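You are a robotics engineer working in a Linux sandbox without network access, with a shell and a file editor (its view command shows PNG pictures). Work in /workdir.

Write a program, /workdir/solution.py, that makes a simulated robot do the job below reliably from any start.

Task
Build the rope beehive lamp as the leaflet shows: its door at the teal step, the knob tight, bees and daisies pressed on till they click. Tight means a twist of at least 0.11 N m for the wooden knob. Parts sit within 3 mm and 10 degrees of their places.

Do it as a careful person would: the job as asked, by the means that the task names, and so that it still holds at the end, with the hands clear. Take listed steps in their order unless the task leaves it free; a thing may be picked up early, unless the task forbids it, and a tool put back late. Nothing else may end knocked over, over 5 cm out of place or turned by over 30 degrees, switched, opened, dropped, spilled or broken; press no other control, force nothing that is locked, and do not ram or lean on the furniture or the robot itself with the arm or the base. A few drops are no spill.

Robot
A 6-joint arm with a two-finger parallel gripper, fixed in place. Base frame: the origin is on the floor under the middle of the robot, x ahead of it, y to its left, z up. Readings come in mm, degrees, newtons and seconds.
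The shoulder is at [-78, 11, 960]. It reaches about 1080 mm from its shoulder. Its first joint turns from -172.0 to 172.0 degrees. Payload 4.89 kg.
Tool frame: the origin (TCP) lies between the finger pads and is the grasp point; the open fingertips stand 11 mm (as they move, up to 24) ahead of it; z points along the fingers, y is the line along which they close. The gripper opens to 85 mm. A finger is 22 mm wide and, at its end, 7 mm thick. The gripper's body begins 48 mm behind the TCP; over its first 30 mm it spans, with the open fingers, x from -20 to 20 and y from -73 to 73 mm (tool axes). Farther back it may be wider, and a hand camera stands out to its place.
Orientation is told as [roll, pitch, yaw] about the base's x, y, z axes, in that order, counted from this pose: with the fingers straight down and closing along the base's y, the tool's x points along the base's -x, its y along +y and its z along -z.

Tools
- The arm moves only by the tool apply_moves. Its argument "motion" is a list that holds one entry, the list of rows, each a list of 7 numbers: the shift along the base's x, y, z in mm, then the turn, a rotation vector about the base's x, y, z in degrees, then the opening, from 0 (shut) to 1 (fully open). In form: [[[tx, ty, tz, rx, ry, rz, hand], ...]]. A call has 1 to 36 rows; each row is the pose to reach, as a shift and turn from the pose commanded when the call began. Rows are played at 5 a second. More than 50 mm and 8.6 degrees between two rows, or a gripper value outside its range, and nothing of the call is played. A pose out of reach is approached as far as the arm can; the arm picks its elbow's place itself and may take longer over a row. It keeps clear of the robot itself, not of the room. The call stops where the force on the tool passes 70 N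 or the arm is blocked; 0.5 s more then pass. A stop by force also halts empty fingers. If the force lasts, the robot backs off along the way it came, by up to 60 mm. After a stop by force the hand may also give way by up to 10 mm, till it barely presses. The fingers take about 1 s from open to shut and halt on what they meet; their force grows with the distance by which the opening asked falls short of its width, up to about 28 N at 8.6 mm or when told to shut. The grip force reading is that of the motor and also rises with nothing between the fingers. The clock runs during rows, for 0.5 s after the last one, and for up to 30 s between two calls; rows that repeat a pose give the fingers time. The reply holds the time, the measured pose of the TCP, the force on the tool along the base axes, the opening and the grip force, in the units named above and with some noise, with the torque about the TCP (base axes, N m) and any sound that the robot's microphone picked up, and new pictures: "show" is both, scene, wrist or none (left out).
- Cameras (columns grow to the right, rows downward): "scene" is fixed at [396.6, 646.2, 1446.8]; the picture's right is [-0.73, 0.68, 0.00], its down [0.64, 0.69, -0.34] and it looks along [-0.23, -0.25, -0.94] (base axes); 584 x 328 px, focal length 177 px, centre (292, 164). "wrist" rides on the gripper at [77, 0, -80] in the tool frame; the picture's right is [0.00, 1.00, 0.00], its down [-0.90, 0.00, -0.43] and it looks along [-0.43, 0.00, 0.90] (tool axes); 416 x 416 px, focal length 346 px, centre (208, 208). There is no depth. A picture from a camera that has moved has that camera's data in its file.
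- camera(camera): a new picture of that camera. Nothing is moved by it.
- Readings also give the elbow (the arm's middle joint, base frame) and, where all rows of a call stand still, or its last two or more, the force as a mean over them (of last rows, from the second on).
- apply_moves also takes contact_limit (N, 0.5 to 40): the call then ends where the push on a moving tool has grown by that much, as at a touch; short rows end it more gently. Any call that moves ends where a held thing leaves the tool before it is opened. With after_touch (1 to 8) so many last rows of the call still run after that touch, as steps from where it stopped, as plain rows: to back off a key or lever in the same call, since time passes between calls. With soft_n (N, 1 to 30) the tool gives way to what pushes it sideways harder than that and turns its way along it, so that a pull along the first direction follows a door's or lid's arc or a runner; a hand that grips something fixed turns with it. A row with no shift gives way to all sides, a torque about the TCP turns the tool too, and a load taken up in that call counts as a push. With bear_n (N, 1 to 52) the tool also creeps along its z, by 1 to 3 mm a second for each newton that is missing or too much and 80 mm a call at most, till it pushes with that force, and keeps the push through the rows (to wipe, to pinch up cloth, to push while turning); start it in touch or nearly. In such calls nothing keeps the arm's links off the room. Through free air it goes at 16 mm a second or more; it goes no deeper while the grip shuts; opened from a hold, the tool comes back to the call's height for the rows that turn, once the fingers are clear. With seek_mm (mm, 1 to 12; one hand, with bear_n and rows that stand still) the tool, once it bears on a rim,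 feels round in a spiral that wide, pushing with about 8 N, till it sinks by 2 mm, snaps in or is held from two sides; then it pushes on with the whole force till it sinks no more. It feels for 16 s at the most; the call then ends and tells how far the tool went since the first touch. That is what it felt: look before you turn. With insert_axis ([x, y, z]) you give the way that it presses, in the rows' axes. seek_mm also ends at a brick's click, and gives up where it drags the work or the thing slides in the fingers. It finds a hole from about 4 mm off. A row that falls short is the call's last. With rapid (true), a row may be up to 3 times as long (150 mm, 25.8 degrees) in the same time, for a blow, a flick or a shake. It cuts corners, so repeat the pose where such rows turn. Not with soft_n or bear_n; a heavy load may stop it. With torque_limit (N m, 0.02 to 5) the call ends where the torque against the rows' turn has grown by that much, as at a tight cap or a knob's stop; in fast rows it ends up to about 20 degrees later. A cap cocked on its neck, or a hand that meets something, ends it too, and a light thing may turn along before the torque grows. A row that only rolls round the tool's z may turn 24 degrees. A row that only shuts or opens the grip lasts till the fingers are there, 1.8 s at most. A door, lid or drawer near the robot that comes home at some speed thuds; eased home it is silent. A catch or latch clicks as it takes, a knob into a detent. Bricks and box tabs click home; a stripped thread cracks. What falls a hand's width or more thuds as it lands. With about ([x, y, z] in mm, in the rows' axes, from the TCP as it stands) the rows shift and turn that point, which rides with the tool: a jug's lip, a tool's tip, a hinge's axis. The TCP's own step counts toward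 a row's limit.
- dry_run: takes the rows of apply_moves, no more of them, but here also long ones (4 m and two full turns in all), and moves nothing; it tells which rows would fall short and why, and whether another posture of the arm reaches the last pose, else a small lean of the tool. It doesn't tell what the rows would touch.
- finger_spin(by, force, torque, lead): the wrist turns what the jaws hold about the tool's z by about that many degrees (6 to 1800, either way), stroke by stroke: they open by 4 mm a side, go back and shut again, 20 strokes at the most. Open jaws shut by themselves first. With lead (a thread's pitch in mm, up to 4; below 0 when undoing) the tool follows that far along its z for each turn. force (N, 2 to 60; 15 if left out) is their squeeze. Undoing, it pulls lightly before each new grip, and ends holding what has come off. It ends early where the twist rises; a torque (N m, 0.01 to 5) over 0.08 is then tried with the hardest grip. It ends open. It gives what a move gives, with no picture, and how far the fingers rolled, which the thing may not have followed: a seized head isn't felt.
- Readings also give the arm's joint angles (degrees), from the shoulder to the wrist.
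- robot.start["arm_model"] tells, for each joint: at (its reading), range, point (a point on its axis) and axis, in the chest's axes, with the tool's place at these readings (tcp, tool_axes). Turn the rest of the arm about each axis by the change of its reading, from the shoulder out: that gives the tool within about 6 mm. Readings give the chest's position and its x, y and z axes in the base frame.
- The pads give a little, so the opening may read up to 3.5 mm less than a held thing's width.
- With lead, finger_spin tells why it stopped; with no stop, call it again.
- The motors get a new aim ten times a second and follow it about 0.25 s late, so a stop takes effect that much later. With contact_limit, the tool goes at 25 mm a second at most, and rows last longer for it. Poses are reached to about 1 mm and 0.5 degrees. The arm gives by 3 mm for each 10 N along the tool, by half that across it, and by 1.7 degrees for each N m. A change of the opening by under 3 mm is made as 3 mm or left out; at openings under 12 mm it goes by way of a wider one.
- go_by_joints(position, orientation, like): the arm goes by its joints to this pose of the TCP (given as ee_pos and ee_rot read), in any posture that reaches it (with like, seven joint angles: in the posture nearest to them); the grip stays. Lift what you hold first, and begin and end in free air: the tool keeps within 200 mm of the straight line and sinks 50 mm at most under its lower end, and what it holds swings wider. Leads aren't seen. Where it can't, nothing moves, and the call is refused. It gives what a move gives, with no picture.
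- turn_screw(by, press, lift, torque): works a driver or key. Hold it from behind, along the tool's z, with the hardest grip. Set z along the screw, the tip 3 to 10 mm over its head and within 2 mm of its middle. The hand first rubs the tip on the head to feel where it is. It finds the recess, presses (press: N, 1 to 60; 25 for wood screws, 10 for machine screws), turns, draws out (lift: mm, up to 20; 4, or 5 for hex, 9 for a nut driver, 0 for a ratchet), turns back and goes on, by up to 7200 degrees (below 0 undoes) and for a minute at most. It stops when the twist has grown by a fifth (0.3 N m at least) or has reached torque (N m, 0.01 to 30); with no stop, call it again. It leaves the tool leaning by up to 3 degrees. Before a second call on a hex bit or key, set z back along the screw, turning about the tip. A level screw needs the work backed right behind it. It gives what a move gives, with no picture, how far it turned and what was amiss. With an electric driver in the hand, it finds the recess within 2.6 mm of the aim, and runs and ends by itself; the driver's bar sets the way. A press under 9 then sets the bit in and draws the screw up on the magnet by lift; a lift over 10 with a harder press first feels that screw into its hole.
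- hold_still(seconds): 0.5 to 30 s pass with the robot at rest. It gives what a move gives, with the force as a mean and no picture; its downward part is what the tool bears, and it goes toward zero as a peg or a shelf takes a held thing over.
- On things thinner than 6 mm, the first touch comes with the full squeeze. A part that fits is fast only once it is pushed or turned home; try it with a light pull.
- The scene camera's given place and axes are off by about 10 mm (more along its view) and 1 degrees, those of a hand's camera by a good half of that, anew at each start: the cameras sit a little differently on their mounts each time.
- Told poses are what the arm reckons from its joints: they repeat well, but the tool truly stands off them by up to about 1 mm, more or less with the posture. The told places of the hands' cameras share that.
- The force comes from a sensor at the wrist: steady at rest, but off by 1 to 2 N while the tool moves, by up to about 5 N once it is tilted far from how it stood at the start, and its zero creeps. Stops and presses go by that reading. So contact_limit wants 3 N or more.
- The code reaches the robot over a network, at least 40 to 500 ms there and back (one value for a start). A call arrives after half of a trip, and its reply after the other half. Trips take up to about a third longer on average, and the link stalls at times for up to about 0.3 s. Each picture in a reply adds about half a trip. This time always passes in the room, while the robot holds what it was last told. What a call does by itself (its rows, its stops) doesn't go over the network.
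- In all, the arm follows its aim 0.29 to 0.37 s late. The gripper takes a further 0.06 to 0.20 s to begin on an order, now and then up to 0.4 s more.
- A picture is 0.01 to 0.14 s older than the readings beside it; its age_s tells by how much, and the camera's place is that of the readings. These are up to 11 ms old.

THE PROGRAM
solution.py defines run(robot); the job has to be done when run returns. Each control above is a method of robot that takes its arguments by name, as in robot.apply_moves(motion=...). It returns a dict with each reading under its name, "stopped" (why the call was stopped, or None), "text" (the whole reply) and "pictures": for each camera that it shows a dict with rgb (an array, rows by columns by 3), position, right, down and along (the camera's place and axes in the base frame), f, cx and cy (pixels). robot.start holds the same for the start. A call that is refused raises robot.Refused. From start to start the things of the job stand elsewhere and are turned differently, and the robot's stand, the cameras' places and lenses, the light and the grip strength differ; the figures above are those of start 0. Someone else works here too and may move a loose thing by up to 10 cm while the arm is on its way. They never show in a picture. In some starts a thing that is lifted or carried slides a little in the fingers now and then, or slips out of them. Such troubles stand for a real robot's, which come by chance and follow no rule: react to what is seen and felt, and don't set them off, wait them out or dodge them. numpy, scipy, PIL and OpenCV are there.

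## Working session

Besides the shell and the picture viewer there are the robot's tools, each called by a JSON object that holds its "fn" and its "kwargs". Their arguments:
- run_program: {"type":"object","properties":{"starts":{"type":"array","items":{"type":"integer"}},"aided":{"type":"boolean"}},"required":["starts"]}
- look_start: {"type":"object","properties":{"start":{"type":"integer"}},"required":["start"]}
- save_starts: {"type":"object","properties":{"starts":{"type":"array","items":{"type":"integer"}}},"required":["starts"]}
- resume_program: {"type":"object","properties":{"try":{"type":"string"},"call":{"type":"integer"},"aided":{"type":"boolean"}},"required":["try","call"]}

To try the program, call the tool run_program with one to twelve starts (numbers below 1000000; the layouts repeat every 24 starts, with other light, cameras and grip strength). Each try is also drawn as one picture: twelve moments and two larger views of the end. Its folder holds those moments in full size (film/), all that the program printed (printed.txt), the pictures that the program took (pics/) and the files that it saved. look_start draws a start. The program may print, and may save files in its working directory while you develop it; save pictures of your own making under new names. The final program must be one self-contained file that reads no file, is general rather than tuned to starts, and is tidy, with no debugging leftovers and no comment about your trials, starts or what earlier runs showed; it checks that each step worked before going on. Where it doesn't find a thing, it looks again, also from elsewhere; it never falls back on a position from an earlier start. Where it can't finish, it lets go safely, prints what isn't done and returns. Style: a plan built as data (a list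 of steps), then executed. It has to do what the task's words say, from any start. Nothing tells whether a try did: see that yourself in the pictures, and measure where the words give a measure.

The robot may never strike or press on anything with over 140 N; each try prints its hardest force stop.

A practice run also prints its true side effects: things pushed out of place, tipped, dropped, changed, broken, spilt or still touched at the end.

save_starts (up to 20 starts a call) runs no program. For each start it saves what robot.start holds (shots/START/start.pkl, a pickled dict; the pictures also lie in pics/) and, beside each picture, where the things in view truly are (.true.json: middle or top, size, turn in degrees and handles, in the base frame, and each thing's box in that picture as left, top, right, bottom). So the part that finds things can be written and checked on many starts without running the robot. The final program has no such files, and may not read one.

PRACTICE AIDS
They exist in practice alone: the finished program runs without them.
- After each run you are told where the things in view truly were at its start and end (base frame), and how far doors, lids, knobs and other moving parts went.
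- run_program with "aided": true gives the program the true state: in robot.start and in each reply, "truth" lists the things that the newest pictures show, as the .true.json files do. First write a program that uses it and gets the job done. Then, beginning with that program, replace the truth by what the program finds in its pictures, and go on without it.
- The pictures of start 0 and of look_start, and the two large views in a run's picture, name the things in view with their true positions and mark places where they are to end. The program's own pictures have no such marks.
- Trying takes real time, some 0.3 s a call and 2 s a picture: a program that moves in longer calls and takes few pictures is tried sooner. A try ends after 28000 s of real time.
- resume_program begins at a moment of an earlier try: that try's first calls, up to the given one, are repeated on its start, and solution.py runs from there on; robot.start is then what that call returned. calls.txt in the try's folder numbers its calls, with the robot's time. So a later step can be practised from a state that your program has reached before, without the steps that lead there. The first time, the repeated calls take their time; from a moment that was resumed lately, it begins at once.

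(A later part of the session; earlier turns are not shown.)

```bash
cd /workdir; cat src/b_fit.py
```

```text
# ---------------------------------------------------------------- outlines of the parts

BRIGHT, DARK = (0.33, 0.33, 0.33), (-0.33, -0.33, -0.33)
YELLOW, TEAL, GREEN = (0.5, 0.5, -1.0), (-0.5, 0.0, 0.5), (-1.0, 1.0, 0.0)
RED, NOT_RED, BLUE, NOT_BLUE = (1.0, 0, 0), (-1.0, 0, 0), (0, 0, 1.0), (0, 0, -1.0)


@dataclass
class Outline:
    """An edge in the picture: a level loop, or the silhouette of a convex solid."""
    points: np.ndarray
    colour: tuple       # the mix of red, green and blue that is higher inside than outside; None for any change
    count: int
    solid: bool = False
    depth: float = 0.0  # of the wall under a loop, whose foot is the edge on the camera's side


def petals(z):
    return np.where(np.arange(20)[:, None] % 2, circle(14.6, z, count=20), circle(19.2, z, count=20))


def wing(side):
    return carry(flat((-1.1, 4.86 * side, 14.9), -27 * side), circle(1) * (7.55, 3.6, 0))


BEE_BODY = turned([(1, 0), (1, 9.9), (0.8, 12.4), (0.47, 14)]) * (15.9, 8.35, 1)
KNOB_BODY = turned([(11, 0), (14, 4), (14, 16.3), (9.9, 24.3), (4.7, 27)])
OUTLINES = {
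    "light": [Outline(turned([(2.4, 19.2), (3.9, 24), (0.8, 32.2)]), YELLOW, 40, True),
              Outline(circle(14.05, 19.2), BRIGHT, 40)],
    "daisy": [Outline(turned([(7.45, 3.2), (7.45, 11.4), (5.1, 14.9)]), YELLOW, 60, True),
              Outline(petals(3.2), BLUE, 60)],
    "bee": [Outline(BEE_BODY, NOT_BLUE, 50, True), Outline(wing(1), BLUE, 30), Outline(wing(-1), BLUE, 30)],
    "knob": [Outline(KNOB_BODY, (0.2, -0.4, -0.6), 80, True)],
    "coil": [Outline(oblong(HUB_HALF, HUB_HALF, COIL_HEIGHT), RED, 48),
             Outline(oblong(HOLE_HALF, HOLE_HALF, COIL_HEIGHT), NOT_RED, 40)],
}


def close_outlines(kind):
    """The outlines of a part in the fingers, whose shade may turn any contrast round."""
    first, *others = OUTLINES[kind.family]
    if kind is LIGHT:
        body = turned([(12.5, 0), (14, 1.5), (14, 18.7), (13.3, 20)])
        return [first, Outline(circle(13.3, 20), None, 30), Outline(body, None, 60, True)]
    if kind is DAISY:
        return [first, Outline(circle(5.1, 14.9), None, 24), Outline(petals(3.2), None, 100, depth=3.0)]
    outlines = [Outline(outline.points, None, outline.count, outline.solid) for outline in (first, *others)]
    if kind.family == "coil":
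        angles = np.radians(np.arange(-60, 61, 20))
        ring = turned(zip(kind.radius - ROPE_RADIUS * (1 - np.cos(angles)), ROPE_RADIUS * (1 + np.sin(angles))))
        outlines.append(Outline(ring, None, 60, True))
    return outlines


BASE_OUTLINES = [
    Outline(circle(WOOD_RADIUS, count=120), BRIGHT, 160),
    Outline(oblong(*STEP_HALF, STEP_HEIGHT, (0, STEP_Y)), TEAL, 48),
    *[Outline(turned([(3.9, 0), (3.9, z)], (x, y)), GREEN, 24, True) for x, y, z in STEMS],
]
SOCKET_OUTLINES = [Outline(circle(SOCKET_RADIUS, 0, centre), DARK, 36) for centre in SOCKETS]
PEG_OUTLINES = [Outline(turned([(1.85, 0), (1.85, 4.5), (0.6, PIN_HEIGHT)], centre), NOT_BLUE, 16, True)
                for centre in PEGS]


# ---------------------------------------------------------------- pictures

def tip_reach(opening):
    """How far the fingertips stand ahead of the TCP at this opening."""
    return 11 + 0.93 * (np.sqrt(57.15 ** 2 - (opening / 2 - 4.9) ** 2) - 43.0)


def finger_blocks(opening):
    """The pads and links of both fingers as boxes (low corner, high corner) in the tool's frame."""
    tip, inner = tip_reach(opening), opening / 2
    one = [((-11, inner, tip - 38), (11, inner + 8, tip)),
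           ((-14, inner + 3, tip - 42), (14, inner + 20, tip - 20)),
           ((-20, inner + 3, tip - 62), (20, inner + 32, tip - 40))]
    other = [((low[0], -high[1], low[2]), (high[0], -low[1], high[2])) for low, high in one]
    return np.array(one + other, float)


def camera_of(picture):
    axes = np.stack([picture["right"], picture["down"], picture["along"]], 1)
    return pose(picture["position"], Rotation.from_matrix(axes).as_rotvec(degrees=True))


class View:
    """A picture with the pose of its camera; for the hand camera, also the tool's."""

    def __init__(self, picture, tool=None, mount=None, opening=None):
        self.rgb = np.array(picture["rgb"], np.float32)
        self.focal = picture["f"]
        self.centre = np.array([picture["cx"], picture["cy"]]) - 0.5
        self.size = np.array(self.rgb.shape[1::-1])
        self.tool = tool
        self.camera = camera_of(picture) if tool is None else tool @ mount
        self.mask = np.zeros(self.rgb.shape[:2], bool)
        for low, high in finger_blocks(opening) if tool is not None else ():
            corners = [oblong(*(high - low)[:2] / 2, z, (high + low)[:2] / 2) for z in (low[2], high[2])]
            self.hide(carry(tool, np.vstack(corners)))

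    def project(self, points):
        local = carry(inv(self.camera), points)
        return self.centre + self.focal * local[..., :2] / np.maximum(local[..., 2:], 1.0)

    def on_level(self, pixels, z):
        """Where the rays of these pixels meet the height z."""
        slopes = (np.asarray(pixels, float) - self.centre) / self.focal
        rays = np.concatenate([slopes, np.ones_like(slopes[..., :1])], -1) @ self.camera[:3, :3].T
        return self.camera[:3, 3] + rays * (z - self.camera[2, 3]) / np.minimum(rays[..., 2:], -1e-3)

    def cover(self, points):
        """The pixels that the convex body with these corners covers."""
        hull = cv2.convexHull(np.clip(self.project(points), -5000, 5000).round().astype(np.int32))
        return cv2.fillConvexPoly(np.zeros(self.mask.shape, np.uint8), hull, 1) > 0

    def hide(self, points):
        self.mask |= self.cover(points)

    def sees(self, pixels, margin=3):
        inside = ((pixels >= margin) & (pixels < self.size - 1 - margin)).all(-1)
        at = np.clip(pixels, 0, self.size - 1).round().astype(int)
        return inside & ~self.mask[at[..., 1], at[..., 0]]

    def sample(self, pixels, method=cv2.INTER_LINEAR):
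        grid = np.asarray(pixels, np.float32).reshape(-1, pixels.shape[-2], 2)
        colours = cv2.remap(self.rgb, grid, None, method, borderMode=cv2.BORDER_REPLICATE)
        return colours.reshape(*pixels.shape[:-1], 3)


def trace(view, outline, frame):
    """Points along an outline as this view sees it, with their pixels and outward normals."""
    corners = outline.points
    pixels = view.project(carry(frame, corners))
    if outline.solid:
        order = cv2.convexHull(pixels.astype(np.float32), returnPoints=False)[:, 0]
        corners, pixels = corners[order], pixels[order]
    sides = np.roll(pixels, -1, 0) - pixels
    lengths = np.linalg.norm(sides, axis=1) + 1e-9
    ends = np.cumsum(lengths)
    along = (np.arange(outline.count) + 0.5) * ends[-1] / outline.count
    side = np.searchsorted(ends, along)
    back = ((ends[side] - along) / lengths[side])[:, None]
    points = corners[side] * back + np.roll(corners, -1, 0)[side] * (1 - back)
    sense = np.sign(np.sum(pixels[:, 0] * sides[:, 1] - pixels[:, 1] * sides[:, 0]))
    normals = sense * sides[side, ::-1] * (1, -1) / lengths[side, None]
    feet = points - (0, 0, outline.depth)
    tops, bottoms = view.project(carry(frame, points)), view.project(carry(frame, feet))
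    facing = ((bottoms - tops) * normals).sum(1, keepdims=True) > 0
    return np.where(facing, feet, points), np.where(facing, bottoms, tops), normals


def find_edges(view, outlines, frame, reach):
    """Looks up to `reach` pixels across the outlines for their edges.

    Gives the outlines' points, the edges' pixels, the normals, and the number of points in view.
    """
    offsets = np.arange(-reach - 1, reach + 1.01, 0.5)
    found, in_view = [], 0
    for outline in outlines:
        points, pixels, normals = trace(view, outline, frame)
        lines = pixels[:, None] + normals[:, None] * offsets[:, None]
        colours = view.sample(lines, cv2.INTER_CUBIC)
        changes = colours[:, :-2] - colours[:, 2:]
        falls = changes @ outline.colour if outline.colour else np.sqrt(np.mean(changes ** 2, -1))
        peak = (falls[:, 1:-1] * (1 - 0.4 * (offsets[2:-2] / reach) ** 2)).argmax(1) + 1
        before, fall, after = (falls[np.arange(len(peak)), peak + k] for k in (-1, 0, 1))
        shift = np.clip((before - after) / (2 * np.minimum(before - 2 * fall + after, -1e-6)), -1, 1)
        edges = pixels + normals * (offsets[peak + 1] + shift / 2)[:, None]
        seen = view.sees(pixels)
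        keep = seen & (fall > max(5.0, 0.25 * np.percentile(fall, 75)))
        in_view += seen.sum()
        found.append((points[keep], edges[keep], normals[keep]))
    return (*(np.vstack(column) for column in zip(*found)), in_view)


ON_TABLE = (20, 20, 0.01, 0.01, 0.01, 20)


def fit(view, outlines, start, slack=ON_TABLE, reaches=(8, 5, 3, 2)):
    """Moves a pose till the outlines lie on the picture's edges.

    `slack` tells how far it may be off, along and about its own axes. Gives the pose and the share
    of the outlines that was confirmed.
    """
    change, frame, share = np.zeros(6), start, 0.0
    stiffness = np.diag(1 / np.square(slack))
    for reach in reaches:
        points, edges, normals, in_view = find_edges(view, outlines, frame, reach)
        if len(points) < 12:
            return start, 0.0
        for _ in range(5):
            in_camera = inv(view.camera) @ frame
            local = carry(in_camera, points)
            slopes = local[:, :2] / local[:, 2:]
            misses = ((edges - view.centre - view.focal * slopes) * normals).sum(1)
            pull = np.c_[normals, -(normals * slopes).sum(1)] * view.focal / local[:, 2:] @ in_camera[:3, :3]
            jacobian = np.c_[pull, np.radians(np.cross(points, pull))]
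            weighted = jacobian.T / (1 + (misses / (reach / 4)) ** 2)
            change += np.linalg.solve(weighted @ jacobian + stiffness, weighted @ misses - stiffness @ change)
            frame = start @ pose(change[:3], change[3:])
        share = (abs(misses) < 0.9).sum() / max(in_view, 40)
    return frame, share


def calibrate(views, mount, base):
    """Finds how the hand camera truly sits on its mount, from several views of the bare base.

    Gives the camera's pose on the tool, the base's pose and the worst view's median miss in pixels.
    """
    outlines = BASE_OUTLINES + SOCKET_OUTLINES
    sightings = []
    for view in views:
        view.camera = view.tool @ mount
        frame, _ = fit(view, outlines, base, (30, 30, 30, 2, 2, 10), (20, 12, 8, 5, 3, 2))
        sightings.append(find_edges(view, outlines, frame, 2)[:3])

    def misses(values):
        result = []
        for view, (points, edges, normals) in zip(views, sightings):
            view.camera = view.tool @ mount @ pose(values[:3], values[3:6])
            pixels = view.project(carry(flat(values[6:9], values[9]), points))
            result.append(((pixels - edges) * normals).sum(1))
        return result

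    guess = np.r_[np.zeros(6), base[:3, 3], yaw_of(base)]
    for scale in (5.0, 0.5):
        guess = least_squares(lambda values: np.concatenate(misses(values)), guess,
                              loss="soft_l1", f_scale=scale).x
    worst = max(np.median(abs(miss)) if len(miss) > 60 else np.inf for miss in misses(guess))
    return mount @ pose(guess[:3], guess[3:6]), flat(guess[6:9], guess[9]), worst
```

```bash
cd /workdir; cat src/c_find.py
```

```text
# ---------------------------------------------------------------- finding things

# Colours as multiples of the table's grey.
TABLE, SHADE, WHITE, BLACK = (1.0, 1.0, 1.0), (0.85, 0.85, 0.85), (1.35, 1.35, 1.35), (0.4, 0.38, 0.36)
GOLD, AMBER, WALNUT = (1.35, 1.1, 0.5), (0.9, 0.73, 0.48), (0.56, 0.42, 0.32)
ROPE, BEECH, SLICE, SKY = (1.0, 0.85, 0.58), (1.08, 0.98, 0.8), (1.33, 1.21, 0.97), (0.9, 1.15, 1.25)


@dataclass(eq=False)
class Part:
    kind: Kind
    frame: np.ndarray
    merit: float = 0.0


class Pattern:
    """Points on and round a thing, each with the colour that it shows."""

    def __init__(self, *patches):
        self.points = np.vstack([points for points, _ in patches]).astype(np.float32)
        self.colours = np.vstack([np.broadcast_to(colour, np.shape(points)) for points, colour in patches])
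        self.colours = self.colours.astype(np.float32)

    def likeness(self, view, places, yaw):
        """How well the picture shows the thing at each of these places: 1 at best, 0 for a blank."""
        pixels = view.project(places[:, None] + carry(flat((0, 0, 0), yaw), self.points))
        seen = view.sees(pixels, 1)[..., None].astype(np.float32)
        count = np.maximum(seen.sum(1, keepdims=True), 1)
        contrasts = []
        for colours in (view.sample(pixels), self.colours):
            relative = colours * count / np.maximum((colours * seen).sum(1, keepdims=True), 1e-3) - 1
            contrasts.append((relative - 0.6 * relative.mean(-1, keepdims=True)) * seen)
        shown, expected = contrasts
        scores = 2 * (shown * expected).sum((1, 2)) / ((shown ** 2 + expected ** 2).sum((1, 2)) + 1e-6)
        return np.where(seen.mean((1, 2)) > 0.8, scores, 0)

    def best(self, view, places, yaws):
        """The best likeness at each place, and the yaw that gives it."""
        scores = np.array([self.likeness(view, places, yaw) for yaw in yaws])
        return scores.max(0), np.asarray(yaws)[scores.argmax(0)]


def mirrored(points):
    return np.vstack([points, np.multiply(points, (1, -1, 1))])


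def coil_pattern(kind):
    """A coil's ring, hub and spokes, with the table beside them."""
    middle = kind.radius - ROPE_RADIUS
    ring = np.vstack([circle(middle + side, ROPE_RADIUS, count=32) for side in (-5, 5)])
    door = (kind is DOOR) & (abs(ring[:, 0]) < 14) & (ring[:, 1] < 0)
    inside = circle(middle - 13, ROPE_RADIUS, count=32)
    inside = inside[(abs(inside[:, 1]) > 9) & (middle > 30)]
    spoke = np.array([(x, 0, 15) for x in np.linspace(13, middle - ROPE_RADIUS, kind.radius // 7)])
    rim = np.vstack([oblong(8.8, 8.8, COIL_HEIGHT), circle(8.8, COIL_HEIGHT, count=4)])
    return Pattern((ring[~door], ROPE), (np.vstack([ring[door]] * 3), SHADE), (inside, SHADE),
                   (circle(middle + 13, ROPE_RADIUS, count=32), SHADE), (oblong(3.5, 3.5, 14), BLACK),
                   (np.vstack([rim, spoke, spoke * (-1, 1, 1)]), BEECH))


PATTERNS = {
    LIGHT: Pattern((circle(10.5, 19.5, count=16), WHITE), (circle(1.2, 24, count=4), AMBER),
                   (circle(20, 19.5, count=16), TABLE)),
    DAISY: Pattern((circle(3.5, 13, count=8), GOLD), (circle(13, 3, count=10), WHITE),
                   (circle(23, 3, count=16), TABLE)),
    KNOB: Pattern((circle(4, 18, count=6), WALNUT), (circle(10, 14, count=12), WALNUT),
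                  (circle(24, 12, count=16), SHADE)),
    BEE: Pattern((mirrored([(3.5, 2.8, 15), (1, 4, 15), (-2, 5.3, 15), (-5, 6.5, 15)]), WHITE),
                 (mirrored([(-9.7, 1, 13), (-9.7, 3.5, 12), (9.2, 1, 13), (9.2, 4, 12)]), GOLD),
                 (mirrored([(-14, 1, 11), (13.5, 1, 11), (13, 3, 10), (6.2, 6, 12)]), BLACK),
                 (circle(1, 8, count=12) * (22, 15, 1), TABLE)),
    **{kind: coil_pattern(kind) for kind in COILS},
}
ANY_COIL = Pattern((circle(3, 14, count=6), BLACK), (circle(9.3, COIL_HEIGHT, count=12), BEECH))
BASE_PATTERN = Pattern(
    (np.vstack([oblong(x, 4, STEP_HEIGHT, (0, STEP_Y)) for x in (3, 7, 11)]), SKY),
    (circle(96, count=32), SLICE), (oblong(27, 4, 0, (0, STEP_Y)), SLICE),
    (circle(72, count=24)[circle(72, count=24)[:, 1] > -60], SLICE), (circle(122, count=32), SHADE))


def grid(middle, half, pitch):
    """Places on a level square round a point."""
    steps = np.arange(-half, half + pitch / 2, pitch)
    return middle + np.stack(np.meshgrid(steps, steps, [0.0]), -1).reshape(-1, 3)


def peaks(places, scores, least, spacing, count):
    """The indices of the best scores whose places lie apart from each other."""
    scores, chosen = scores.copy(), []
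    while len(chosen) < count and len(scores) and scores.max() > least:
        chosen.append(scores.argmax())
        scores[np.linalg.norm(places - places[chosen[-1]], axis=1) < spacing] = -np.inf
    return chosen


def identify(view, kinds, place):
    """The part of one of these kinds that stands at about this place, or None."""
    family = kinds[0].family
    yaws = {"coil": (0, 30, 60), "daisy": (0, 12, 24)}.get(family, (0,))
    if family == "bee":
        scores, yaws = PATTERNS[BEE].best(view, grid(place, 3, 1.5), np.arange(0, 360, 15))
        place, yaws = grid(place, 3, 1.5)[scores.argmax()], yaws[scores.argmax()] + np.array([0, 180])
    frame, share = max((fit(view, OUTLINES[family], flat(place, yaw), reaches=(5, 3, 2)) for yaw in yaws),
                       key=lambda result: result[1])
    yaws = yaw_of(frame) + np.arange(0, 360, 90 if family == "coil" else 360) if kinds[0].symmetry else [0.0]
    guesses = []
    for kind in kinds:
        (likeness,), (yaw,) = PATTERNS[kind].best(view, frame[None, :3, 3], yaws)
        guesses.append(Part(kind, flat(frame[:3, 3], yaw), likeness + share))
    best = max(guesses, key=lambda part: part.merit)
    return best if best.merit > 1.4 else None


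def busy_places(view, level, pitch=3.0):
    """The places at this height where the view shows more than the bare table."""
    height = view.camera[2, 3] - level
    places = grid(np.r_[view.camera[:2, 3], level], 1.15 * height, pitch)
    pixels = view.project(places + (0, 0, 10))
    window = np.ones((int(32 * view.focal / height),) * 2)
    busy = cv2.morphologyEx(cv2.blur(view.rgb[..., 2], (3, 3)), cv2.MORPH_GRADIENT, window)
    columns, rows = np.clip(pixels, 0, view.size - 1).astype(int).T
    return places[view.sees(pixels, 8) & (busy[rows, columns] > 0.3 * view.rgb[rows, columns, 2])]


def find_parts(view, level):
    """The parts that this view shows standing at this height."""
    places = busy_places(view, level)
    searches = [(ANY_COIL, [0], COILS[1:]), (PATTERNS[BEE], range(0, 360, 60), [BEE])]
    searches += [(PATTERNS[kind], [0], [kind]) for kind in (LIGHT, DAISY, KNOB)]
    found = []
    for pattern, yaws, kinds in searches if len(places) else ():
        scores = pattern.best(view, places, yaws)[0]
        found += [identify(view, kinds, places[index]) for index in peaks(places, scores, 0.6, 15, 10)]
    return [part for part in found if part]


def find_base(view, levels):
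    """Looks for the base by its teal step, with its top near one of these heights. Gives its pose or None."""
    teal = (view.rgb[..., 2] - view.rgb[..., 0]) / (view.rgb.sum(-1) + 60)
    spots = np.max([cv2.GaussianBlur(teal, (0, 0), size) - cv2.GaussianBlur(teal, (0, 0), 3 * size)
                    for size in (1.2, 3, 8)], 0)
    rows, columns = np.nonzero((spots == cv2.dilate(spots, np.ones((5, 5)))) & ~view.mask)
    pixels = np.c_[columns, rows].astype(float)
    pixels = pixels[peaks(pixels, spots[rows, columns], 0.0, 6, 40)]
    steps = np.vstack([view.on_level(pixels, level) for level in levels])
    yaws = np.arange(0, 360, 8)
    places = np.vstack([steps - STEP_Y * towards(yaw + 90) for yaw in yaws])
    scores = np.concatenate([BASE_PATTERN.likeness(view, chunk, yaw)
                             for chunk, yaw in zip(np.split(places, len(yaws)), yaws)])
    slack = (30, 30, 30 if len(levels) > 1 else 0.01, 0.01, 0.01, 10)
    best, merit = None, 1.15
    for index in peaks(places, scores, 0.4, 30, 12):
        size = view.focal * BASE_RADIUS / np.linalg.norm(places[index] - view.camera[:3, 3])
        reaches = [reach for reach in (20, 12, 8, 5, 3, 2) if reach < max(4, size / 6)]
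        base, share = fit(view, BASE_OUTLINES[:2], flat(places[index], yaws[index // len(steps)]), slack, reaches)
        likeness = BASE_PATTERN.likeness(view, base[None, :3, 3], yaw_of(base))[0]
        if share + likeness > merit:
            best, merit = flat(base[:3, 3], yaw_of(base)), share + likeness
    return best
```

```bash
cd /workdir; cat src/c_stray.py
```

```text
# ---------------------------------------------------------------- finding a part that has fallen

# The ways a part may come to rest, as turns about its x axis.
RESTS = {"light": (0, 90, 135), "daisy": (0, 140, 180), "knob": (0, 90, 116, 180), "bee": (0, 90, 180, -90),
         "coil": (0, 20, 40)}
CUBE = np.stack(np.meshgrid(*[(-1.0, 0.0, 1.0)] * 3), -1).reshape(-1, 3)


def pieces_of(kind, x, y, z):
    """Which of these points lie in each coloured piece of a part."""
    radius = np.hypot(x, y)
    if kind is LIGHT:
        return [((radius < 14) & (z < 20), WHITE), (radius < np.interp(z, (20, 24, 32), (2.4, 3.9, 0.8), 0), GOLD)]
    if kind is DAISY:
        return [((radius < 16.8 + 2.2 * np.cos(10 * np.arctan2(y, x))) & (z < 3), WHITE),
                (radius < np.interp(z, (3, 11.4, 15), (7.5, 7.5, 5.1), 0), GOLD)]
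    if kind is KNOB:
        return [(radius < np.interp(z, (0, 4, 16.3, 24.3, 27), (11, 14, 14, 9.9, 4.7)), WALNUT),
                ((radius < 3.5) & (z < 2), BLACK)]
    if kind is BEE:
        body = np.hypot(x / 15.9, y / 8.35) < np.interp(z, (9.9, 12.4, 14), (1, 0.8, 0.47), right=0)
        stripes = np.digitize(x, (-11, -6, -3, 5, 8, 12)) % 2 == 1
        wing_x, wing_y = x + 1.1, abs(y) - 4.86
        wings = np.hypot((0.89 * wing_x - 0.45 * wing_y) / 7.55, (0.45 * wing_x + 0.89 * wing_y) / 3.6) < 1
        return [(body, BLACK), (body & stripes, GOLD), (wings & (z > 13), WHITE)]
    middle = kind.radius - ROPE_RADIUS
    door = (kind is DOOR) & (abs(x) < 20) & (y < 0)
    square = np.maximum(abs(x), abs(y))
    return [((square < HUB_HALF) | ((abs(y) < 4) & (abs(x) < middle)), BEECH), (square < HOLE_HALF, BLACK),
            ((np.hypot(radius - middle, z - ROPE_RADIUS) < ROPE_RADIUS) & ~door, ROPE)]


def bleach_base(view, base):
    """Gives the base's wood and bark the table's grey in a picture, so that what lies on them stands out."""
    pixels = view.project(carry(base, circle(90, count=64)))
    if view.sees(pixels).sum() < 8:
        return view
    wood = np.median(view.sample(pixels[None])[0][view.sees(pixels)], 0)
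    relative = (view.rgb + 1) / wood
    top = view.cover(carry(base, circle(WOOD_RADIUS - 1, count=64)))
    rim = view.cover(carry(base, turned([(BASE_RADIUS + 1, 0), (BASE_RADIUS + 1, -BASE_HEIGHT)]))) & ~top
    bare = (top | rim) & (abs(np.log(relative[..., 2] / relative[..., 0])) < 0.14)
    view.rgb[bare] = relative[bare][:, :1] * wood / SLICE
    view.rgb[rim & (relative[..., 0] < 0.55)] = wood / SLICE * SHADE
    return view


class Figure:
    """The coloured surface of a part, to be compared with pictures in any attitude."""

    def __init__(self, kind, plain=False):
        self.kind = kind
        self.pitch = 2.0 if kind.family == "coil" else 1.0
        # A coil is first sought as a plain ring, without its spokes and door.
        self.rough = Figure(kind, True) if kind.family == "coil" and not plain else self
        across = np.arange(-kind.radius, kind.radius, self.pitch)
        cells = np.stack(np.meshgrid(across, across, np.arange(0, kind.height, self.pitch), indexing="ij"), -1)
        cells += self.pitch / 2
        x, y, z = np.moveaxis(cells, -1, 0)
        colours = np.zeros(cells.shape)
        for inside, colour in pieces_of(kind, 0 * x, np.hypot(x, y), z) if plain else pieces_of(kind, x, y, z):
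            colours[inside] = colour
        solid = colours.any(-1)
        skin = solid & ~ndimage.binary_erosion(solid)
        slopes = np.stack([ndimage.gaussian_filter(solid * -1.0, 1.2, order, mode="constant")
                           for order in np.eye(3, dtype=int)], -1)[skin]
        self.points, self.colours = cells[skin], colours[skin]
        self.normals = slopes / (np.linalg.norm(slopes, axis=1, keepdims=True) + 1e-9)
        self.middle = np.array([0, 0, cells[solid][:, 2].mean()])

    def resting(self, roll):
        """Its pose when rolled about its x axis and laid down with its middle over the origin."""
        frame = pose(turn=(roll, 0, 0))
        frame[:3, 3] = -np.r_[carry(frame, self.middle)[:2], carry(frame, self.points)[:, 2].min() - self.pitch / 2]
        return frame

    def yaws(self, roll):
        """The turns on the table that are worth trying for one way to rest."""
        return range(0, 360, 30) if roll % 180 or self.kind in (BEE, DAISY) else (0,)

    def pattern(self, frame, eye, grain):
        """What it shows to an eye at this place, at points `grain` pitches apart."""
        points, size = carry(frame, self.points), grain * self.pitch
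        axes = Rotation.align_vectors([eye - points.mean(0)], [(0, 0, 1)])[0].as_matrix()
        local = (points - eye) @ axes
        local[:, :2] *= local[:, 2].mean() / local[:, 2:]
        corner = local[:, :2].min(0) - 4 * size
        cells = ((local[:, :2] - corner) // size).astype(int)
        nearest = np.full(cells.max(0) + 5, -1)
        order = np.argsort(local[:, 2])
        nearest[tuple(cells[order].T)] = order
        shown = nearest[nearest >= 0]
        light = 0.58 + 0.47 * self.normals[shown] @ frame[2, :3]
        distance = ndimage.distance_transform_edt(nearest < 0) * grain
        around = corner + (np.argwhere((distance > 0) & (distance < 4.5)) + 0.5) * size
        around = np.c_[around, np.full(len(around), local[:, 2].mean())] @ axes.T + eye
        return Pattern((points[shown], self.colours[shown] * light[:, None]), (around, SHADE))

    def match(self, views, frame, shifts, grain=2):
        """The best likeness among these shifts of a pose, and the shifted pose. The worst view counts by half."""
        scores = np.array([self.pattern(frame, view.camera[:3, 3], grain).likeness(view, shifts, 0) for view in views])
        scores = (scores.sum(0) - scores.min(0) / 2) / (len(views) - 0.5)
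        return scores.max(), pose(shifts[scores.argmax()]) @ frame

    def search(self, view, places):
        """The best likeness at each place, over the ways it may lie, and the pose that gives the best of all."""
        results = []
        for roll in RESTS[self.kind.family]:
            rest = self.resting(roll)
            scores, yaws = self.rough.pattern(rest, np.array([0, 0, 400.0]), 3).best(view, places, self.yaws(roll))
            results.append((scores, flat(places[scores.argmax()], yaws[scores.argmax()]) @ rest))
        return np.max([scores for scores, _ in results], 0), max(results, key=lambda result: result[0].max())[1]

    def refine(self, views, frame):
        """Shifts and turns a pose till it suits the views best. Gives the likeness and the pose."""
        for step, grain in ((4, 2), (4, 2), (3, 2), (2, 2), (2, 1.5), (1.5, 1.5), (1, 1.5), (0.7, 1.5)):
            about = pose(carry(frame, self.middle))
            turns = np.vstack([np.zeros(3), np.eye(3), -np.eye(3)]) * np.degrees(step / self.kind.radius)
            score, frame = max((self.match(views, about @ pose(turn=turn) @ inv(about) @ frame, step * CUBE, grain)
                                for turn in turns), key=lambda result: result[0])
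        return score, frame

    def best_of(self, views, guesses):
        """Refines the most promising of these poses. Gives the best likeness and its pose."""
        starts = sorted((self.match(views, guess, 1.5 * CUBE) for guess in guesses), key=lambda start: -start[0])
        return max((self.refine(views, frame) for _, frame in starts[:4]), key=lambda result: result[0])

    def locate(self, views, places):
        """Finds the part at one of these places as the first view sees them, at any height and in any attitude."""
        frame = self.search(views[0], places)[1]
        ray = views[0].camera[:3, 3] - frame[:3, 3]
        shifts = np.vstack([grid(ray * rise / ray[2], 3, 3) for rise in range(-64, 65, 4)])
        middle = carry(self.rough.match(views, frame, shifts, 3)[1], self.middle)
        guesses = [flat(middle, yaw) @ pose(turn=(roll, 0, 0)) @ pose(-self.middle)
                   for roll in RESTS[self.kind.family] for yaw in self.yaws(roll)]
        score, frame = self.rough.best_of(views, guesses)
        if self.rough is not self:
            score, frame = self.best_of(views, [frame @ flat((0, 0, 0), yaw) for yaw in range(0, 360, 10)])
        return Part(self.kind, frame, score)


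FIGURES = {kind: Figure(kind) for kind in PATTERNS}
```

```bash
cd /workdir; cat src/d_arm.py
```

```text
# ---------------------------------------------------------------- the arm

FULL_OPENING = 85.0
PALM_DEPTH = 48.0
INNER_RADIUS = ((50, 330), (330, 440))      # heights of the wrist over the shoulder, and how near it may come there


class Arm:
    """Moves the tool and remembers the last readings."""

    def __init__(self, robot):
        self.robot = robot
        self.grip = 1.0
        self.sounds = ""
        self.dropped = False
        self.note(robot.start)
        self.aim = self.tool
        self.mount = inv(self.tool) @ camera_of(robot.start["pictures"]["wrist"])
        model = robot.start["arm_model"]
        points, axes = np.array(model["point"]), np.array(model["axis"])
        tcp, along = np.array(model["tcp"]), np.array(model["tool_axes"])[2]
        self.shoulder = np.array(robot.start["chest position"]) + points[0]
        self.hand_length = (tcp - points[5]) @ along
        self.wrist_length = abs((tcp - points[5]) @ axes[5])
        self.offset = abs((tcp - points[0]) @ axes[1])
        self.span = sum(np.linalg.norm(np.cross(points[b] - points[a], axes[1])) for a, b in ((1, 3), (3, 4)))
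        self.roll_limit = model["range"][6][1] - 4

    def note(self, reply):
        self.reply = reply
        self.tool = pose(reply["ee_pos"]) @ pose(turn=Rotation.from_euler(
            "xyz", reply["ee_rot"], degrees=True).as_rotvec(degrees=True)) @ hand((0, 0, 0), 0)
        self.opening = reply["opening"]
        self.force = np.array(reply.get("mean force", reply["contact_force"]))
        self.sounds += "".join(line for line in reply["text"].splitlines() if line.startswith("heard"))
        return reply

    def call(self, control, **arguments):
        try:
            return getattr(self.robot, control)(**arguments)
        except self.robot.Refused as refusal:
            raise Trouble(f"the robot refused a call: {refusal}") from refusal

    def wrist(self, tool):
        return tool[:3, 3] - self.hand_length * tool[:3, 2]

    def posture(self, tool):
        """The first joint's angle, the last joint's angle and the stretch left in the arm at a pose."""
        wrist = self.wrist(tool) - self.shoulder
        swing = bearing(wrist) - np.degrees(np.arcsin(min(1, self.offset / np.hypot(*wrist[:2]))))
        outward = np.cross(tool[:3, 2], towards(swing + 90))
        outward /= np.linalg.norm(outward)
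        wrist = wrist - self.wrist_length * outward
        roll = np.degrees(np.arctan2(tool[:3, 1] @ outward, -tool[:3, 0] @ outward))
        return swing, roll, self.span - np.hypot(wrist @ towards(swing), wrist[2])

    def crowding(self, tool):
        """How much too near the robot a pose is for the elbow to keep clear of the body."""
        wrist = self.wrist(tool) - self.shoulder
        return max(0.0, np.interp(wrist[2], *INNER_RADIUS) - np.hypot(*wrist[:2]))

    def reaches(self, tool, margin=10.0):
        _, roll, stretch = self.posture(tool)
        return stretch > margin and abs(roll) < self.roll_limit and not self.crowding(tool)

    def within_reach(self, tool, margin=10.0):
        """The pose itself, or the nearest one that is neither too near the robot nor too far from it."""
        outward = towards(bearing(self.wrist(tool) - self.shoulder))
        tool = pose(self.crowding(tool) * outward) @ tool
        for _ in range(200):
            if self.posture(tool)[2] > margin:
                break
            tool = pose(-2 * outward) @ tool
        return tool

    def way(self, start, goal, pace):
        """Poses along the straight line as far as it is in reach, turning the way that the last joint allows."""
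        (swing_0, roll_0, _), (swing_1, roll_1, _) = self.posture(start), self.posture(goal)
        spin = wrap(swing_1 - swing_0) - (roll_1 - roll_0)
        rest = turn_of(flat((0, 0, 0), -spin) @ goal @ inv(start))
        shift = goal[:3, 3] - start[:3, 3]
        nearest = apart(np.linspace(self.wrist(start), self.wrist(goal)), self.shoulder).min()
        pace *= min(1, nearest / INNER_RADIUS[1][1]) ** 2
        count = int(np.ceil(max(np.linalg.norm(shift) / pace, (abs(spin) + np.linalg.norm(rest)) / 8, 1)))
        poses = []
        for share in np.arange(1, count + 1) / count:
            step = flat((0, 0, 0), spin * share) @ pose(turn=rest * share) @ start
            step[:3, 3] = start[:3, 3] + shift * share
            poses.append(self.within_reach(step, 3))
        return poses

    def play(self, poses, **options):
        """Plays these poses as the rows of one call, and keeps track of the commanded pose."""
        rows = [[*(step[:3, 3] - self.aim[:3, 3]), *turn_of(step @ inv(self.aim)), self.grip]
                for step in poses]
        stopped = self.note(self.call("apply_moves", motion=[np.array(rows).tolist()], **options))["stopped"]
        self.aim = self.tool if stopped or "bear_n" in options else poses[-1]
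        if stopped and "left the tool" in stopped:
            self.dropped = True
            raise Trouble("the part slipped out of the fingers")
        return stopped

    def move(self, *goals, pace=45.0):
        """Goes through free air by way of these poses and comes to rest at the last."""
        poses = []
        for goal in goals:
            poses += self.way(poses[-1] if poses else self.aim, goal, pace)
        while poses:
            count = 30
            while count > 1 and max(np.linalg.norm(turn_of(step @ inv(self.aim))) for step in poses[:count]) > 165:
                count -= 1
            rows, poses = poses[:count], poses[count:]
            stopped = self.play(rows if poses else rows + rows[-1:] * 2)
            if stopped:
                raise Trouble(f"a move was stopped: {stopped}")
        # The joints have some play, so a reading corrects the reckoned command only in part.
        miss = inv(self.aim) @ self.tool
        if np.linalg.norm(miss[:3, 3]) > 5:
            self.aim = self.tool
            raise Trouble("a move fell short")
        self.aim = self.aim @ pose(0.3 * miss[:3, 3], 0.3 * turn_of(miss))

    def feel(self, goal, limit=4.0, pace=2.0):
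        """Goes slowly to a pose; tells whether a touch ended the move."""
        poses = self.way(self.aim, goal, pace)
        while poses:
            rows, poses = poses[:33], poses[33:]
            if self.play(rows if poses else rows + rows[-1:] * 2, contact_limit=limit):
                return True
        return False

    def set_opening(self, opening):
        self.grip = float(np.clip(opening / FULL_OPENING, 0, 1))
        self.play([self.aim] * 3)

    def spin(self, **options):
        """Turns what the fingers hold; they end open."""
        reply = self.note(self.call("finger_spin", **options))
        self.aim, self.grip = self.tool, self.opening / FULL_OPENING
        return reply

    def twist(self):
        """The torque about the upright axis, as a mean of readings at rest."""
        return np.mean([self.note(self.call("hold_still", seconds=0.5))["wrist_torque"][2] for _ in range(3)])

    def look(self, camera="wrist"):
        picture = self.call("camera", camera=camera)["pictures"][camera]
        return View(picture, self.tool, self.mount, self.opening) if camera == "wrist" else View(picture)

    def hand_points(self, opening):
        """Points on the undersides of the fingers, the gripper's body and the camera, in the tool's frame."""
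        span = 60 + 13 * opening / FULL_OPENING
        blocks = [*finger_blocks(opening),
                  ((-20, -span, -78), (20, span, -PALM_DEPTH)),
                  ((-40, -45, -150), (40, 45, -88)),
                  (self.mount[:3, 3] - (26, 28, 40), self.mount[:3, 3] + (26, 28, 12))]
        return np.array([(x, y, high[2]) for low, high in blocks
                         for x in np.linspace(low[0], high[0], int((high[0] - low[0]) / 8) + 2)
                         for y in np.linspace(low[1], high[1], int((high[1] - low[1]) / 8) + 2)])


def beside(points, pillars):
    """The level distances from points to upright cylinders, given as (x, y, radius, top)."""
    return apart(points[..., None, :], pillars) - pillars[:, 2]


def clearance(points, pillars):
    return np.maximum(beside(points, pillars), points[:, 2:] - pillars[:, 3]).min()


def lift_needed(points, pillars, margin):
    """How far these points must rise to pass over the cylinders."""
    return np.where(beside(points, pillars) < margin, pillars[:, 3] + margin - points[:, 2:], -np.inf).max()
```

```bash
cd /workdir; sed -n 1,400p src/e_job.py
```

```text
# ---------------------------------------------------------------- knowing the table

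TRAVEL_HEIGHT = 215.0       # of the TCP over the table, clear of the finished lamp
SURVEY_HEIGHT = 300.0
SURVEY = [(230, 0), (230, 240), (60, 210), (40, -210), (230, -240), (60, -420), (230, -460), (230, 460), (60, 420),
          (360, 200), (360, -200), (60, 0)]     # from the base: towards the robot, and to its left
# Tool poses for the calibration: turn, lean, and the TCP's place from the base (ahead, left, up).
FAR_LOOKS = [(0, 0, -110, 90, 230), (0, 0, -110, -90, 230), (-50, 22, -170, 0, 190), (-100, 0, -20, 0, 220),
             (25, 22, -150, 0, 190), (80, 0, -60, 0, 220)]
NEAR_LOOKS = [(70, 0, -60, 0, 110), (-70, 0, -60, 0, 110)]


def body_of(kind):
    """Points on a cylinder round the part."""
    return turned([(kind.radius, 0), (kind.radius, kind.height)])


def pillar_of(kind, frame):
    """The upright cylinder round a standing part, as (x, y, radius, top)."""
    return (*frame[:2, 3], kind.radius, frame[2, 3] + kind.height)


class Lookout:
    """Keeps track of the base and the loose parts, and takes the hand camera to them."""

    def __init__(self, robot):
        self.arm = Arm(robot)
        self.base = None
        self.table = None       # its height
        self.ground = None      # the edges of the patch of it on which things were found
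        self.loose = []
        self.done = []

    def outward(self, place):
        """The direction from the robot to a place."""
        return bearing(place - self.arm.shoulder)

    def past_base(self, places):
        """How much farther from the robot places are than the base, behind which the leaflet stands."""
        return apart(places, self.arm.shoulder) - apart(self.base[:3, 3], self.arm.shoulder)

    def off_ground(self, places):
        """How far places lie outside the known patch of the table."""
        return (places[:, :2] @ self.ground[:, :2].T + self.ground[:, 2]).max(1)

    def on_ground(self, places):
        """Those places that lie on the known patch of the table and this side of the leaflet."""
        return places[np.maximum(self.off_ground(places), self.past_base(places)) < 0]

    def seat(self, step):
        return self.base @ pose(step.seat)

    def fitted_pillars(self):
        """The parts that have been fitted, as upright cylinders."""
        return [pillar_of(step.kind, self.seat(step)) for step in self.done]

    def lamp_pillars(self, post=True):
        """The lamp as it stands, as upright cylinders."""
        tops = [((0, 0, 0), BASE_RADIUS), *[((x, y, z + PIN_HEIGHT), 4) for x, y, z in STEMS]]
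        tops += [((0, 0, STUD_HEIGHT), 8.5)] if post else []
        return [np.insert(carry(self.base, top), 2, radius) for top, radius in tops] + self.fitted_pillars()

    def pillars(self, without=None, post=True):
        """The things on the table as upright cylinders."""
        return np.array(self.lamp_pillars(post)
                        + [pillar_of(part.kind, part.frame) for part in self.loose if part is not without])

    def fine_pillars(self, place):
        """The table, the lamp, and the tops of the loose parts near a place as many thin cylinders."""
        tops = [carry(part.frame, FIGURES[part.kind].points[FIGURES[part.kind].normals[:, 2] > 0][::9])
                for part in self.loose if apart(part.frame[:3, 3], place) < 140 + part.kind.radius]
        return np.array([(0, 0, np.inf, self.table - 6), *self.lamp_pillars(),
                         *[(x, y, 2, z + 1) for top in tops for x, y, z in top]])

    def overhead(self, tool, height=TRAVEL_HEIGHT):
        return self.arm.within_reach(raised(tool, self.table + height - tool[2, 3]))

    def travel(self, tool, height=TRAVEL_HEIGHT):
        """Takes the hand up and across to above this pose."""
        here = self.arm.aim
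        rise = [self.overhead(here)] if here[2, 3] < self.table + TRAVEL_HEIGHT - 5 else []
        self.arm.move(*rise, self.overhead(tool, height))

    def hover(self, place):
        self.travel(hand(place, self.outward(place)))

    def open_up(self):
        """Raises the hand and takes the fingers out of the camera's way."""
        self.travel(self.arm.aim)
        self.arm.set_opening(FULL_OPENING)

    def viewpoint(self, target, heading, distance):
        """The tool pose that puts a point in the middle of the hand camera's picture."""
        return self.arm.within_reach(hand(target, heading) @ pose(-carry(self.arm.mount, (0, 0, distance))))

    def fly(self, tool):
        """Goes to a high pose, rising first and sinking last."""
        level = max(self.arm.aim[2, 3], tool[2, 3] + 80)
        self.arm.move(*[self.arm.within_reach(raised(end, level - end[2, 3])) for end in (self.arm.aim, tool)], tool)

    def seek_base(self):
        """Finds the base in any picture, swinging the arm round if need be, and confirms it from above."""
        arm = self.arm
        home = arm.aim
        for swing in (0, 30, -30, -60, 60, 90, -90):
            about = pose(arm.shoulder, (0, 0, swing)) @ pose(-arm.shoulder)
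            if abs(arm.posture(home)[0] + swing) > 165:
                continue
            arm.move(home)
            arm.move(about @ home)
            for camera in ("scene", "wrist"):
                view = arm.look(camera)
                guess = find_base(view, np.arange(400, min(view.camera[2, 3], home[2, 3]) - 100, 20))
                if guess is None or arm.posture(hand(guess[:3, 3], 0))[2] < -50:
                    continue
                self.fly(self.viewpoint(guess[:3, 3], self.outward(guess[:3, 3]), 380))
                base = find_base(arm.look(), guess[2, 3] + np.arange(-60, 61, 10))
                if base is not None:
                    return base
                self.fly(home)
        raise Trouble("the base is not to be seen")

    def measure_base(self):
        """Looks at the base from several sides to calibrate the hand camera and fix the table's height."""
        arm = self.arm
        for _ in range(3):
            base, mount, views = self.seek_base(), arm.mount, []
            ahead = self.outward(base[:3, 3])
            for looks in (FAR_LOOKS, NEAR_LOOKS):
                for turn, lean, *place in looks:
                    tool = arm.within_reach(flat(base[:3, 3], ahead + turn) @ hand(place, 0, lean))
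                    arm.move(*[raised(end, 60) for end in (arm.aim, tool) if end[2, 3] < base[2, 3] + 150], tool)
                    views.append(arm.look())
                mount, base, miss = calibrate(views, mount, base)
                _say('calib', (inv(arm.mount) @ mount)[:3, 3], turn_of(inv(arm.mount) @ mount), base[:3, 3], yaw_of(base), miss)
                if miss > 0.9:
                    break
            else:
                arm.mount, self.base, self.table = mount, base, base[2, 3] - BASE_HEIGHT
                _note(mount=mount, table=self.table)
                return
        raise Trouble("the views of the base do not agree")

    def track_base(self, view, guess):
        """Brings the base's pose up to date from a picture; tells whether it stands about as guessed."""
        seats = [step.seat[:2] for step in self.done]
        outlines = BASE_OUTLINES + [outline for outline, centre in zip(SOCKET_OUTLINES + PEG_OUTLINES, SOCKETS + PEGS)
                                    if centre not in seats]
        for step in self.done:
            view.hide(carry(guess @ pose(step.seat), body_of(step.kind)))
        base, share = max((fit(view, outlines, guess @ flat((0, 0, 0), turn), reaches=(12, 8, 5, 3, 2))
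                           for turn in (0, -5, 5)), key=lambda result: result[1])
        change = inv(self.base) @ base
        _say('  base', change[:3, 3], '%.2f' % yaw_of(change), '%.2f' % share)
        found = share > (0.5 if np.linalg.norm(change[:3, 3]) < 2 and abs(yaw_of(change)) < 2 else 0.68)
        if found:
            self.base = flat(base[:3, 3], yaw_of(base))
            _note(base=self.base)
        return found

    def refind_base(self):
        """Looks for the base from above, after it may have been moved."""
        middle = self.base[:3, 3]
        for turn, distance in ((0, 380), (-50, 400), (50, 400)):
            self.travel(self.viewpoint(middle, self.outward(middle) + turn, distance), distance - 80)
            view = self.arm.look()
            _say('  refind')
            guesses = (find_base(view, [middle[2]]), self.base)
            if any(self.track_base(view, guess) for guess in guesses if guess is not None):
                return
        raise Trouble("the base is not to be seen")

    def look_past(self, pillars):
        """A picture from the hand camera, with these things masked."""
        view = self.arm.look()
        for x, y, radius, top in pillars:
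            view.hide(turned([(radius, self.table), (radius, top)], (x, y)))
        return view

    def scan(self):
        """Brings the list of loose parts up to date from a picture; gives those that it shows."""
        view = self.look_past(self.lamp_pillars())
        seen = []
        for part in sorted(find_parts(view, self.table), key=lambda part: -part.merit):
            rivals = [other for other in self.loose if other.kind is not part.kind and other.merit > part.merit]
            if all(gap(part.frame, other.frame) > 14 for other in seen + rivals):
                seen.append(part)
        missed = [part for part in self.loose if all(gap(part.frame, other.frame) > 14 for other in seen)]
        self.loose = seen + [part for part in missed if gap(part.frame, view.camera) > 200
                             or not view.sees(view.project(carry(part.frame, body_of(part.kind))), 15).all()]
        _say('  scan', ' '.join('%s %.2f' % (p.kind.name.split()[0], p.merit) for p in seen), '| lost', [p.kind.name for p in missed if p not in self.loose])
        return seen

    def survey_poses(self):
        distance = apart(self.base[:3, 3], self.arm.shoulder)
        for back, side in SURVEY:
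            heading = self.outward(self.base[:3, 3]) + np.degrees(side / distance)
            yield hand(self.arm.shoulder + (distance - back) * towards(heading), heading)

    def survey(self, wanted):
        """Looks over the table till all these kinds of parts are listed."""
        self.open_up()
        for tool in self.survey_poses():
            self.travel(tool, SURVEY_HEIGHT)
            self.scan()
            listed = [part.kind for part in self.loose]
            if all(listed.count(kind) >= wanted.count(kind) for kind in wanted):
                return

    def take_stock(self, wanted):
        self.measure_base()
        self.survey(wanted)
        places = [*carry(self.base, circle(BASE_RADIUS)), *[part.frame[:3, 3] for part in self.loose]]
        self.ground = ConvexHull(np.array(places)[:, :2]).equations

    def unlisted(self, places, tried=()):
        """Those places at which no listed part stands, and which have not been tried."""
        for place in [part.frame[:3, 3] for part in self.loose] + list(tried):
            places = places[apart(places, place) > 16]
        return places

    def examine(self, kind, place):
        """Looks from three sides for a part that lies anyhow near a place. Gives it, or None."""
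        past_lamp = 0.9 * (apart(place, self.base[:3, 3]) < 200) * towards(bearing(self.base[:3, 3] - place))
        heading = bearing(towards(self.outward(place)) + past_lamp)
        views = []
        for turn in (0, 50, -50):
            tool = self.viewpoint(place, heading + turn, 330 if self.past_base(place) < 70 else 420)
            self.travel(tool, tool[2, 3] - self.table)
            views.append(bleach_base(self.arm.look(), self.base))
        part = FIGURES[kind].locate(views, self.unlisted(grid(place, 42, 3)))
        sunk = self.table - carry(part.frame, FIGURES[kind].points)[:, 2].min()
        part.frame = raised(part.frame, max(sunk + 0.5, 0))
        _say('examine', kind.name, place, '->', part.frame[:3, 3], 'tilt %.0f yaw %.0f sunk %.1f merit %.2f' % (tilt_of(part.frame), yaw_of(part.frame), sunk, part.merit))
        _note(part=(kind.name, part.frame))
        others = [other.frame for other in self.loose] + [self.seat(step) for step in self.done]
        known = any(np.linalg.norm((frame - part.frame)[:3, 3]) < 9 for frame in others)
        return part if part.merit > (0.45 if kind.family == "coil" else 0.68) and sunk < 6 and not known else None

    def hunt(self, kind, near):
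        """Looks for a part that is not on the list, first round a place and then all over the table."""
        coil, tried = kind.family == "coil", []
        self.open_up()
        for tool in (self.viewpoint(near, self.outward(near), 420), *self.survey_poses()):
            self.travel(tool, SURVEY_HEIGHT)
            view = bleach_base(self.look_past([] if coil else self.fitted_pillars()), self.base)
            places = self.unlisted(busy_places(view, self.table, 6 if coil else 3), tried)
            places = places[self.off_ground(places) < np.where(self.past_base(places) < 100, 150, 30)]
            if not len(places):
                continue
            scores = FIGURES[kind].search(view, places)[0] + 0.1 * (apart(places, near) < 100)
            _say('  hunt', [(places[i].round().tolist(), round(float(scores[i]), 2)) for i in peaks(places, scores, 0.3, 30, 4)])
            for index in peaks(places, scores, 0.48 if coil else 0.62, 30, 2):
                tried.append(places[index])
                part = self.examine(kind, places[index])
                if part:
                    return part
        return None


# ---------------------------------------------------------------- handling parts

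CARRY_HEIGHT = 20.0
LEAN_RANGE = (-58.0, 15.0)  # near the table; the hand camera limits the second
ANY_WAY = np.arange(0, 360, 15.0)
# Where a tipped part is gripped: the height over its underside, and its width there.
GIRTHS = {LIGHT: (10, 28), KNOB: (11, 28), DAISY: (1.5, 37), BEE: (6, 32), TOP: (8, 57), NARROW: (8, 77)}


@dataclass
class Grip:
    """A part in the fingers."""
    kind: Kind
    frame: np.ndarray           # in the tool's frame
    gape: float
    seen: np.ndarray = None     # its pose in the tool's frame by the last picture alone


def grasp_of(kind, heading, lean):
    """The tool's pose in the frame of the part that it grips."""
    return hand((0, 0, kind.tips + 5), heading, lean) @ pose((0, 0, 5 - tip_reach(kind.width)))


def grasp_headings(kind):
    return ANY_WAY if kind in (LIGHT, DAISY, KNOB, TOP) else (0.0, 180.0)


def rope_grasps(kind):
    """Tool poses in a coil's frame that pinch its rope, clear of the spokes and the door."""
    for side in ANY_WAY if kind.radius > 45 else ():
        if abs(wrap(side, 180)) > 40 and (kind is not DOOR or abs(wrap(side + 90)) > 38):
            spot = (kind.radius - ROPE_RADIUS) * towards(side) + (0, 0, ROPE_RADIUS)
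            for lean in (0, 8, 16, 24):
                for turn in (90, -90):
                    yield pose(spot, -lean * towards(side - 90)) @ hand((0, 0, 0), side + turn) @ pose((0, 0, -19.5))


def tipped_grasps(part):
    """Tool poses that pinch a tipped part along the axis about which it has to be turned."""
    height, width = GIRTHS[part.kind]
    middle = carry(part.frame, (0, 0, height))
    room = middle[2] - carry(part.frame, FIGURES[part.kind].points)[:, 2].min() - 1
    for angle in (0, 180) if part.kind is BEE else range(0, 360, 10):
        axis = part.frame[:3, :3] @ towards(angle)
        slope = np.degrees(np.arcsin(axis[2]))
        for lean in (-15, 0, 8, 15) if abs(slope) < (30 if part.kind is BEE else 10) else ():
            tool = flat(middle, bearing(axis) - 90) @ pose(turn=(slope, 0, 0)) @ hand((0, 0, 0), 0, lean)
            depth = min(8, (room - 11 * abs(tool[2, 0])) / abs(tool[2, 2]))
            yield tool @ pose((0, 0, depth - tip_reach(width)))


def righting_lean(frame):
    """The tool's lean at which a part, with this pose in the tool's frame, stands upright."""
    return wrap(np.degrees(np.arctan2(-frame[0, 2], -frame[2, 2])) + 20) - 20


def ways_to_lift(part):
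    """The grasps for a part that lies anyhow: (tool pose, width, gape, drawback)."""
    kind = part.kind
    for heading in grasp_headings(kind):
        for lean in (0, 8, -8, 16):
            yield part.frame @ grasp_of(kind, heading, lean), kind.width, kind.gape, abs(lean)
    for grasp in rope_grasps(kind):
        yield part.frame @ grasp, 2 * ROPE_RADIUS, 30, 220 - tilt_of(grasp)
    for tool in tipped_grasps(part) if kind in GIRTHS and tilt_of(part.frame) > 25 else ():
        width, lean = GIRTHS[kind][1], righting_lean(inv(tool) @ part.frame)
        yield tool, width, min(width + 12, FULL_OPENING), 20 + abs(lean - np.clip(lean, *LEAN_RANGE))


def landing_of(held):
    """The tool's pose that sets the held part down at the origin as near upright as can be, and its lean."""
    if tilt_of(held.frame) > 145:
        return inv(held.frame), 0.0
    lean = float(np.clip(righting_lean(held.frame), *LEAN_RANGE))
    points = carry(hand((0, 0, 0), 0, lean) @ held.frame, FIGURES[held.kind].points)
    return hand(-np.r_[points.mean(0)[:2], points[:, 2].min()], 0, lean), lean


class Handler(Lookout):
    """Takes parts, carries them, and sets right those that lie badly."""

    held = None

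    def cost(self, tool, points, pillars):
        """How awkward a pose is: out of reach, close to things, or with the camera towards the leaflet."""
        if not (self.arm.reaches(tool) and self.arm.reaches(raised(tool, 45))):
            return np.inf
        room = clearance(carry(tool, points), pillars)
        leaflet = self.base[:3, 3] + 220 * towards(self.outward(self.base[:3, 3]))
        distance = apart((tool @ self.arm.mount)[:3, 3], leaflet)
        return max(0, 8 - room) ** 2 + 0.02 * max(0, 500 - distance) + 0.01 * abs(self.arm.posture(tool)[1])

    def close_on(self, tool, name, width, squeeze):
        """Feels its way down to a grasp and shuts the fingers."""
        arm = self.arm
        if arm.feel(tool, 5, 4):
            _say('  touch', (inv(tool) @ arm.tool)[:3, 3], arm.force)
            if np.linalg.norm((arm.tool - tool)[:3, 3]) > 2.5:
                raise Trouble(f"the fingers met something beside the {name}")
            arm.move(arm.aim @ pose((0, 0, -1)))
        arm.set_opening(squeeze)
        arm.dropped = False
        _say('  grip', arm.opening, arm.reply['finger_force'])
        if not max(width - 4, squeeze + 0.7) < arm.opening < width + 4:
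            raise Trouble(f"the fingers missed the {name}")

    def let_go(self):
        self.arm.set_opening(min(self.held.gape, self.arm.opening + 10))
        self.held = None

    def detour(self, start, goal, pillars):
        """A place to pass through, so that the held part goes round other things rather than over them."""
        middle = (start + goal) / 2
        places = np.vstack([middle, self.on_ground(grid(middle, 200, 20))])
        costs = 0
        for end in (start, goal):
            paths = end + np.linspace(0, 1, 25)[:, None, None] * (places - end)
            crossed = (beside(paths, pillars) < self.held.kind.radius + 12).sum(-1)
            costs += apart(places, end) * (1 + 4 * crossed.mean(0))
        return places[costs.argmin()]

    def route(self, start, via, goal):
        """Poses by way of a place; the hand has finished turning by the time it comes over the base."""
        places = np.vstack([np.linspace(a, b, int(apart(a, b) / 20) + 1, endpoint=False)
                            for a, b in ((start[:3, 3], via), (via, goal[:3, 3]))])
        outside = (apart(places, self.base[:3, 3]) > BASE_RADIUS).sum() or len(places)
        turning, route = self.arm.way(start, goal, 2), [start]
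        for count, place in enumerate(places[1:], 1):
            tool = turning[int(min(count / outside, 1) * (len(turning) - 1))]
            tool = flat((0, 0, 0), self.outward(place) - self.outward(tool[:3, 3])) @ tool
            tool[:3, 3] = place
            route += self.arm.way(route[-1], tool, 30)
        return route + self.arm.way(route[-1], goal, 30)

    def carry_to(self, goal):
        """Carries the held part to a pose, no higher than the things on the way call for."""
        arm, start, pillars = self.arm, self.arm.aim, self.pillars()
        route = self.route(start, self.detour(start[:3, 3], goal[:3, 3], pillars), goal)
        points = np.vstack([arm.hand_points(arm.opening), carry(self.held.frame, body_of(self.held.kind))])
        margin = np.clip(clearance(carry(goal, points), pillars) - 2, 6, 12)
```

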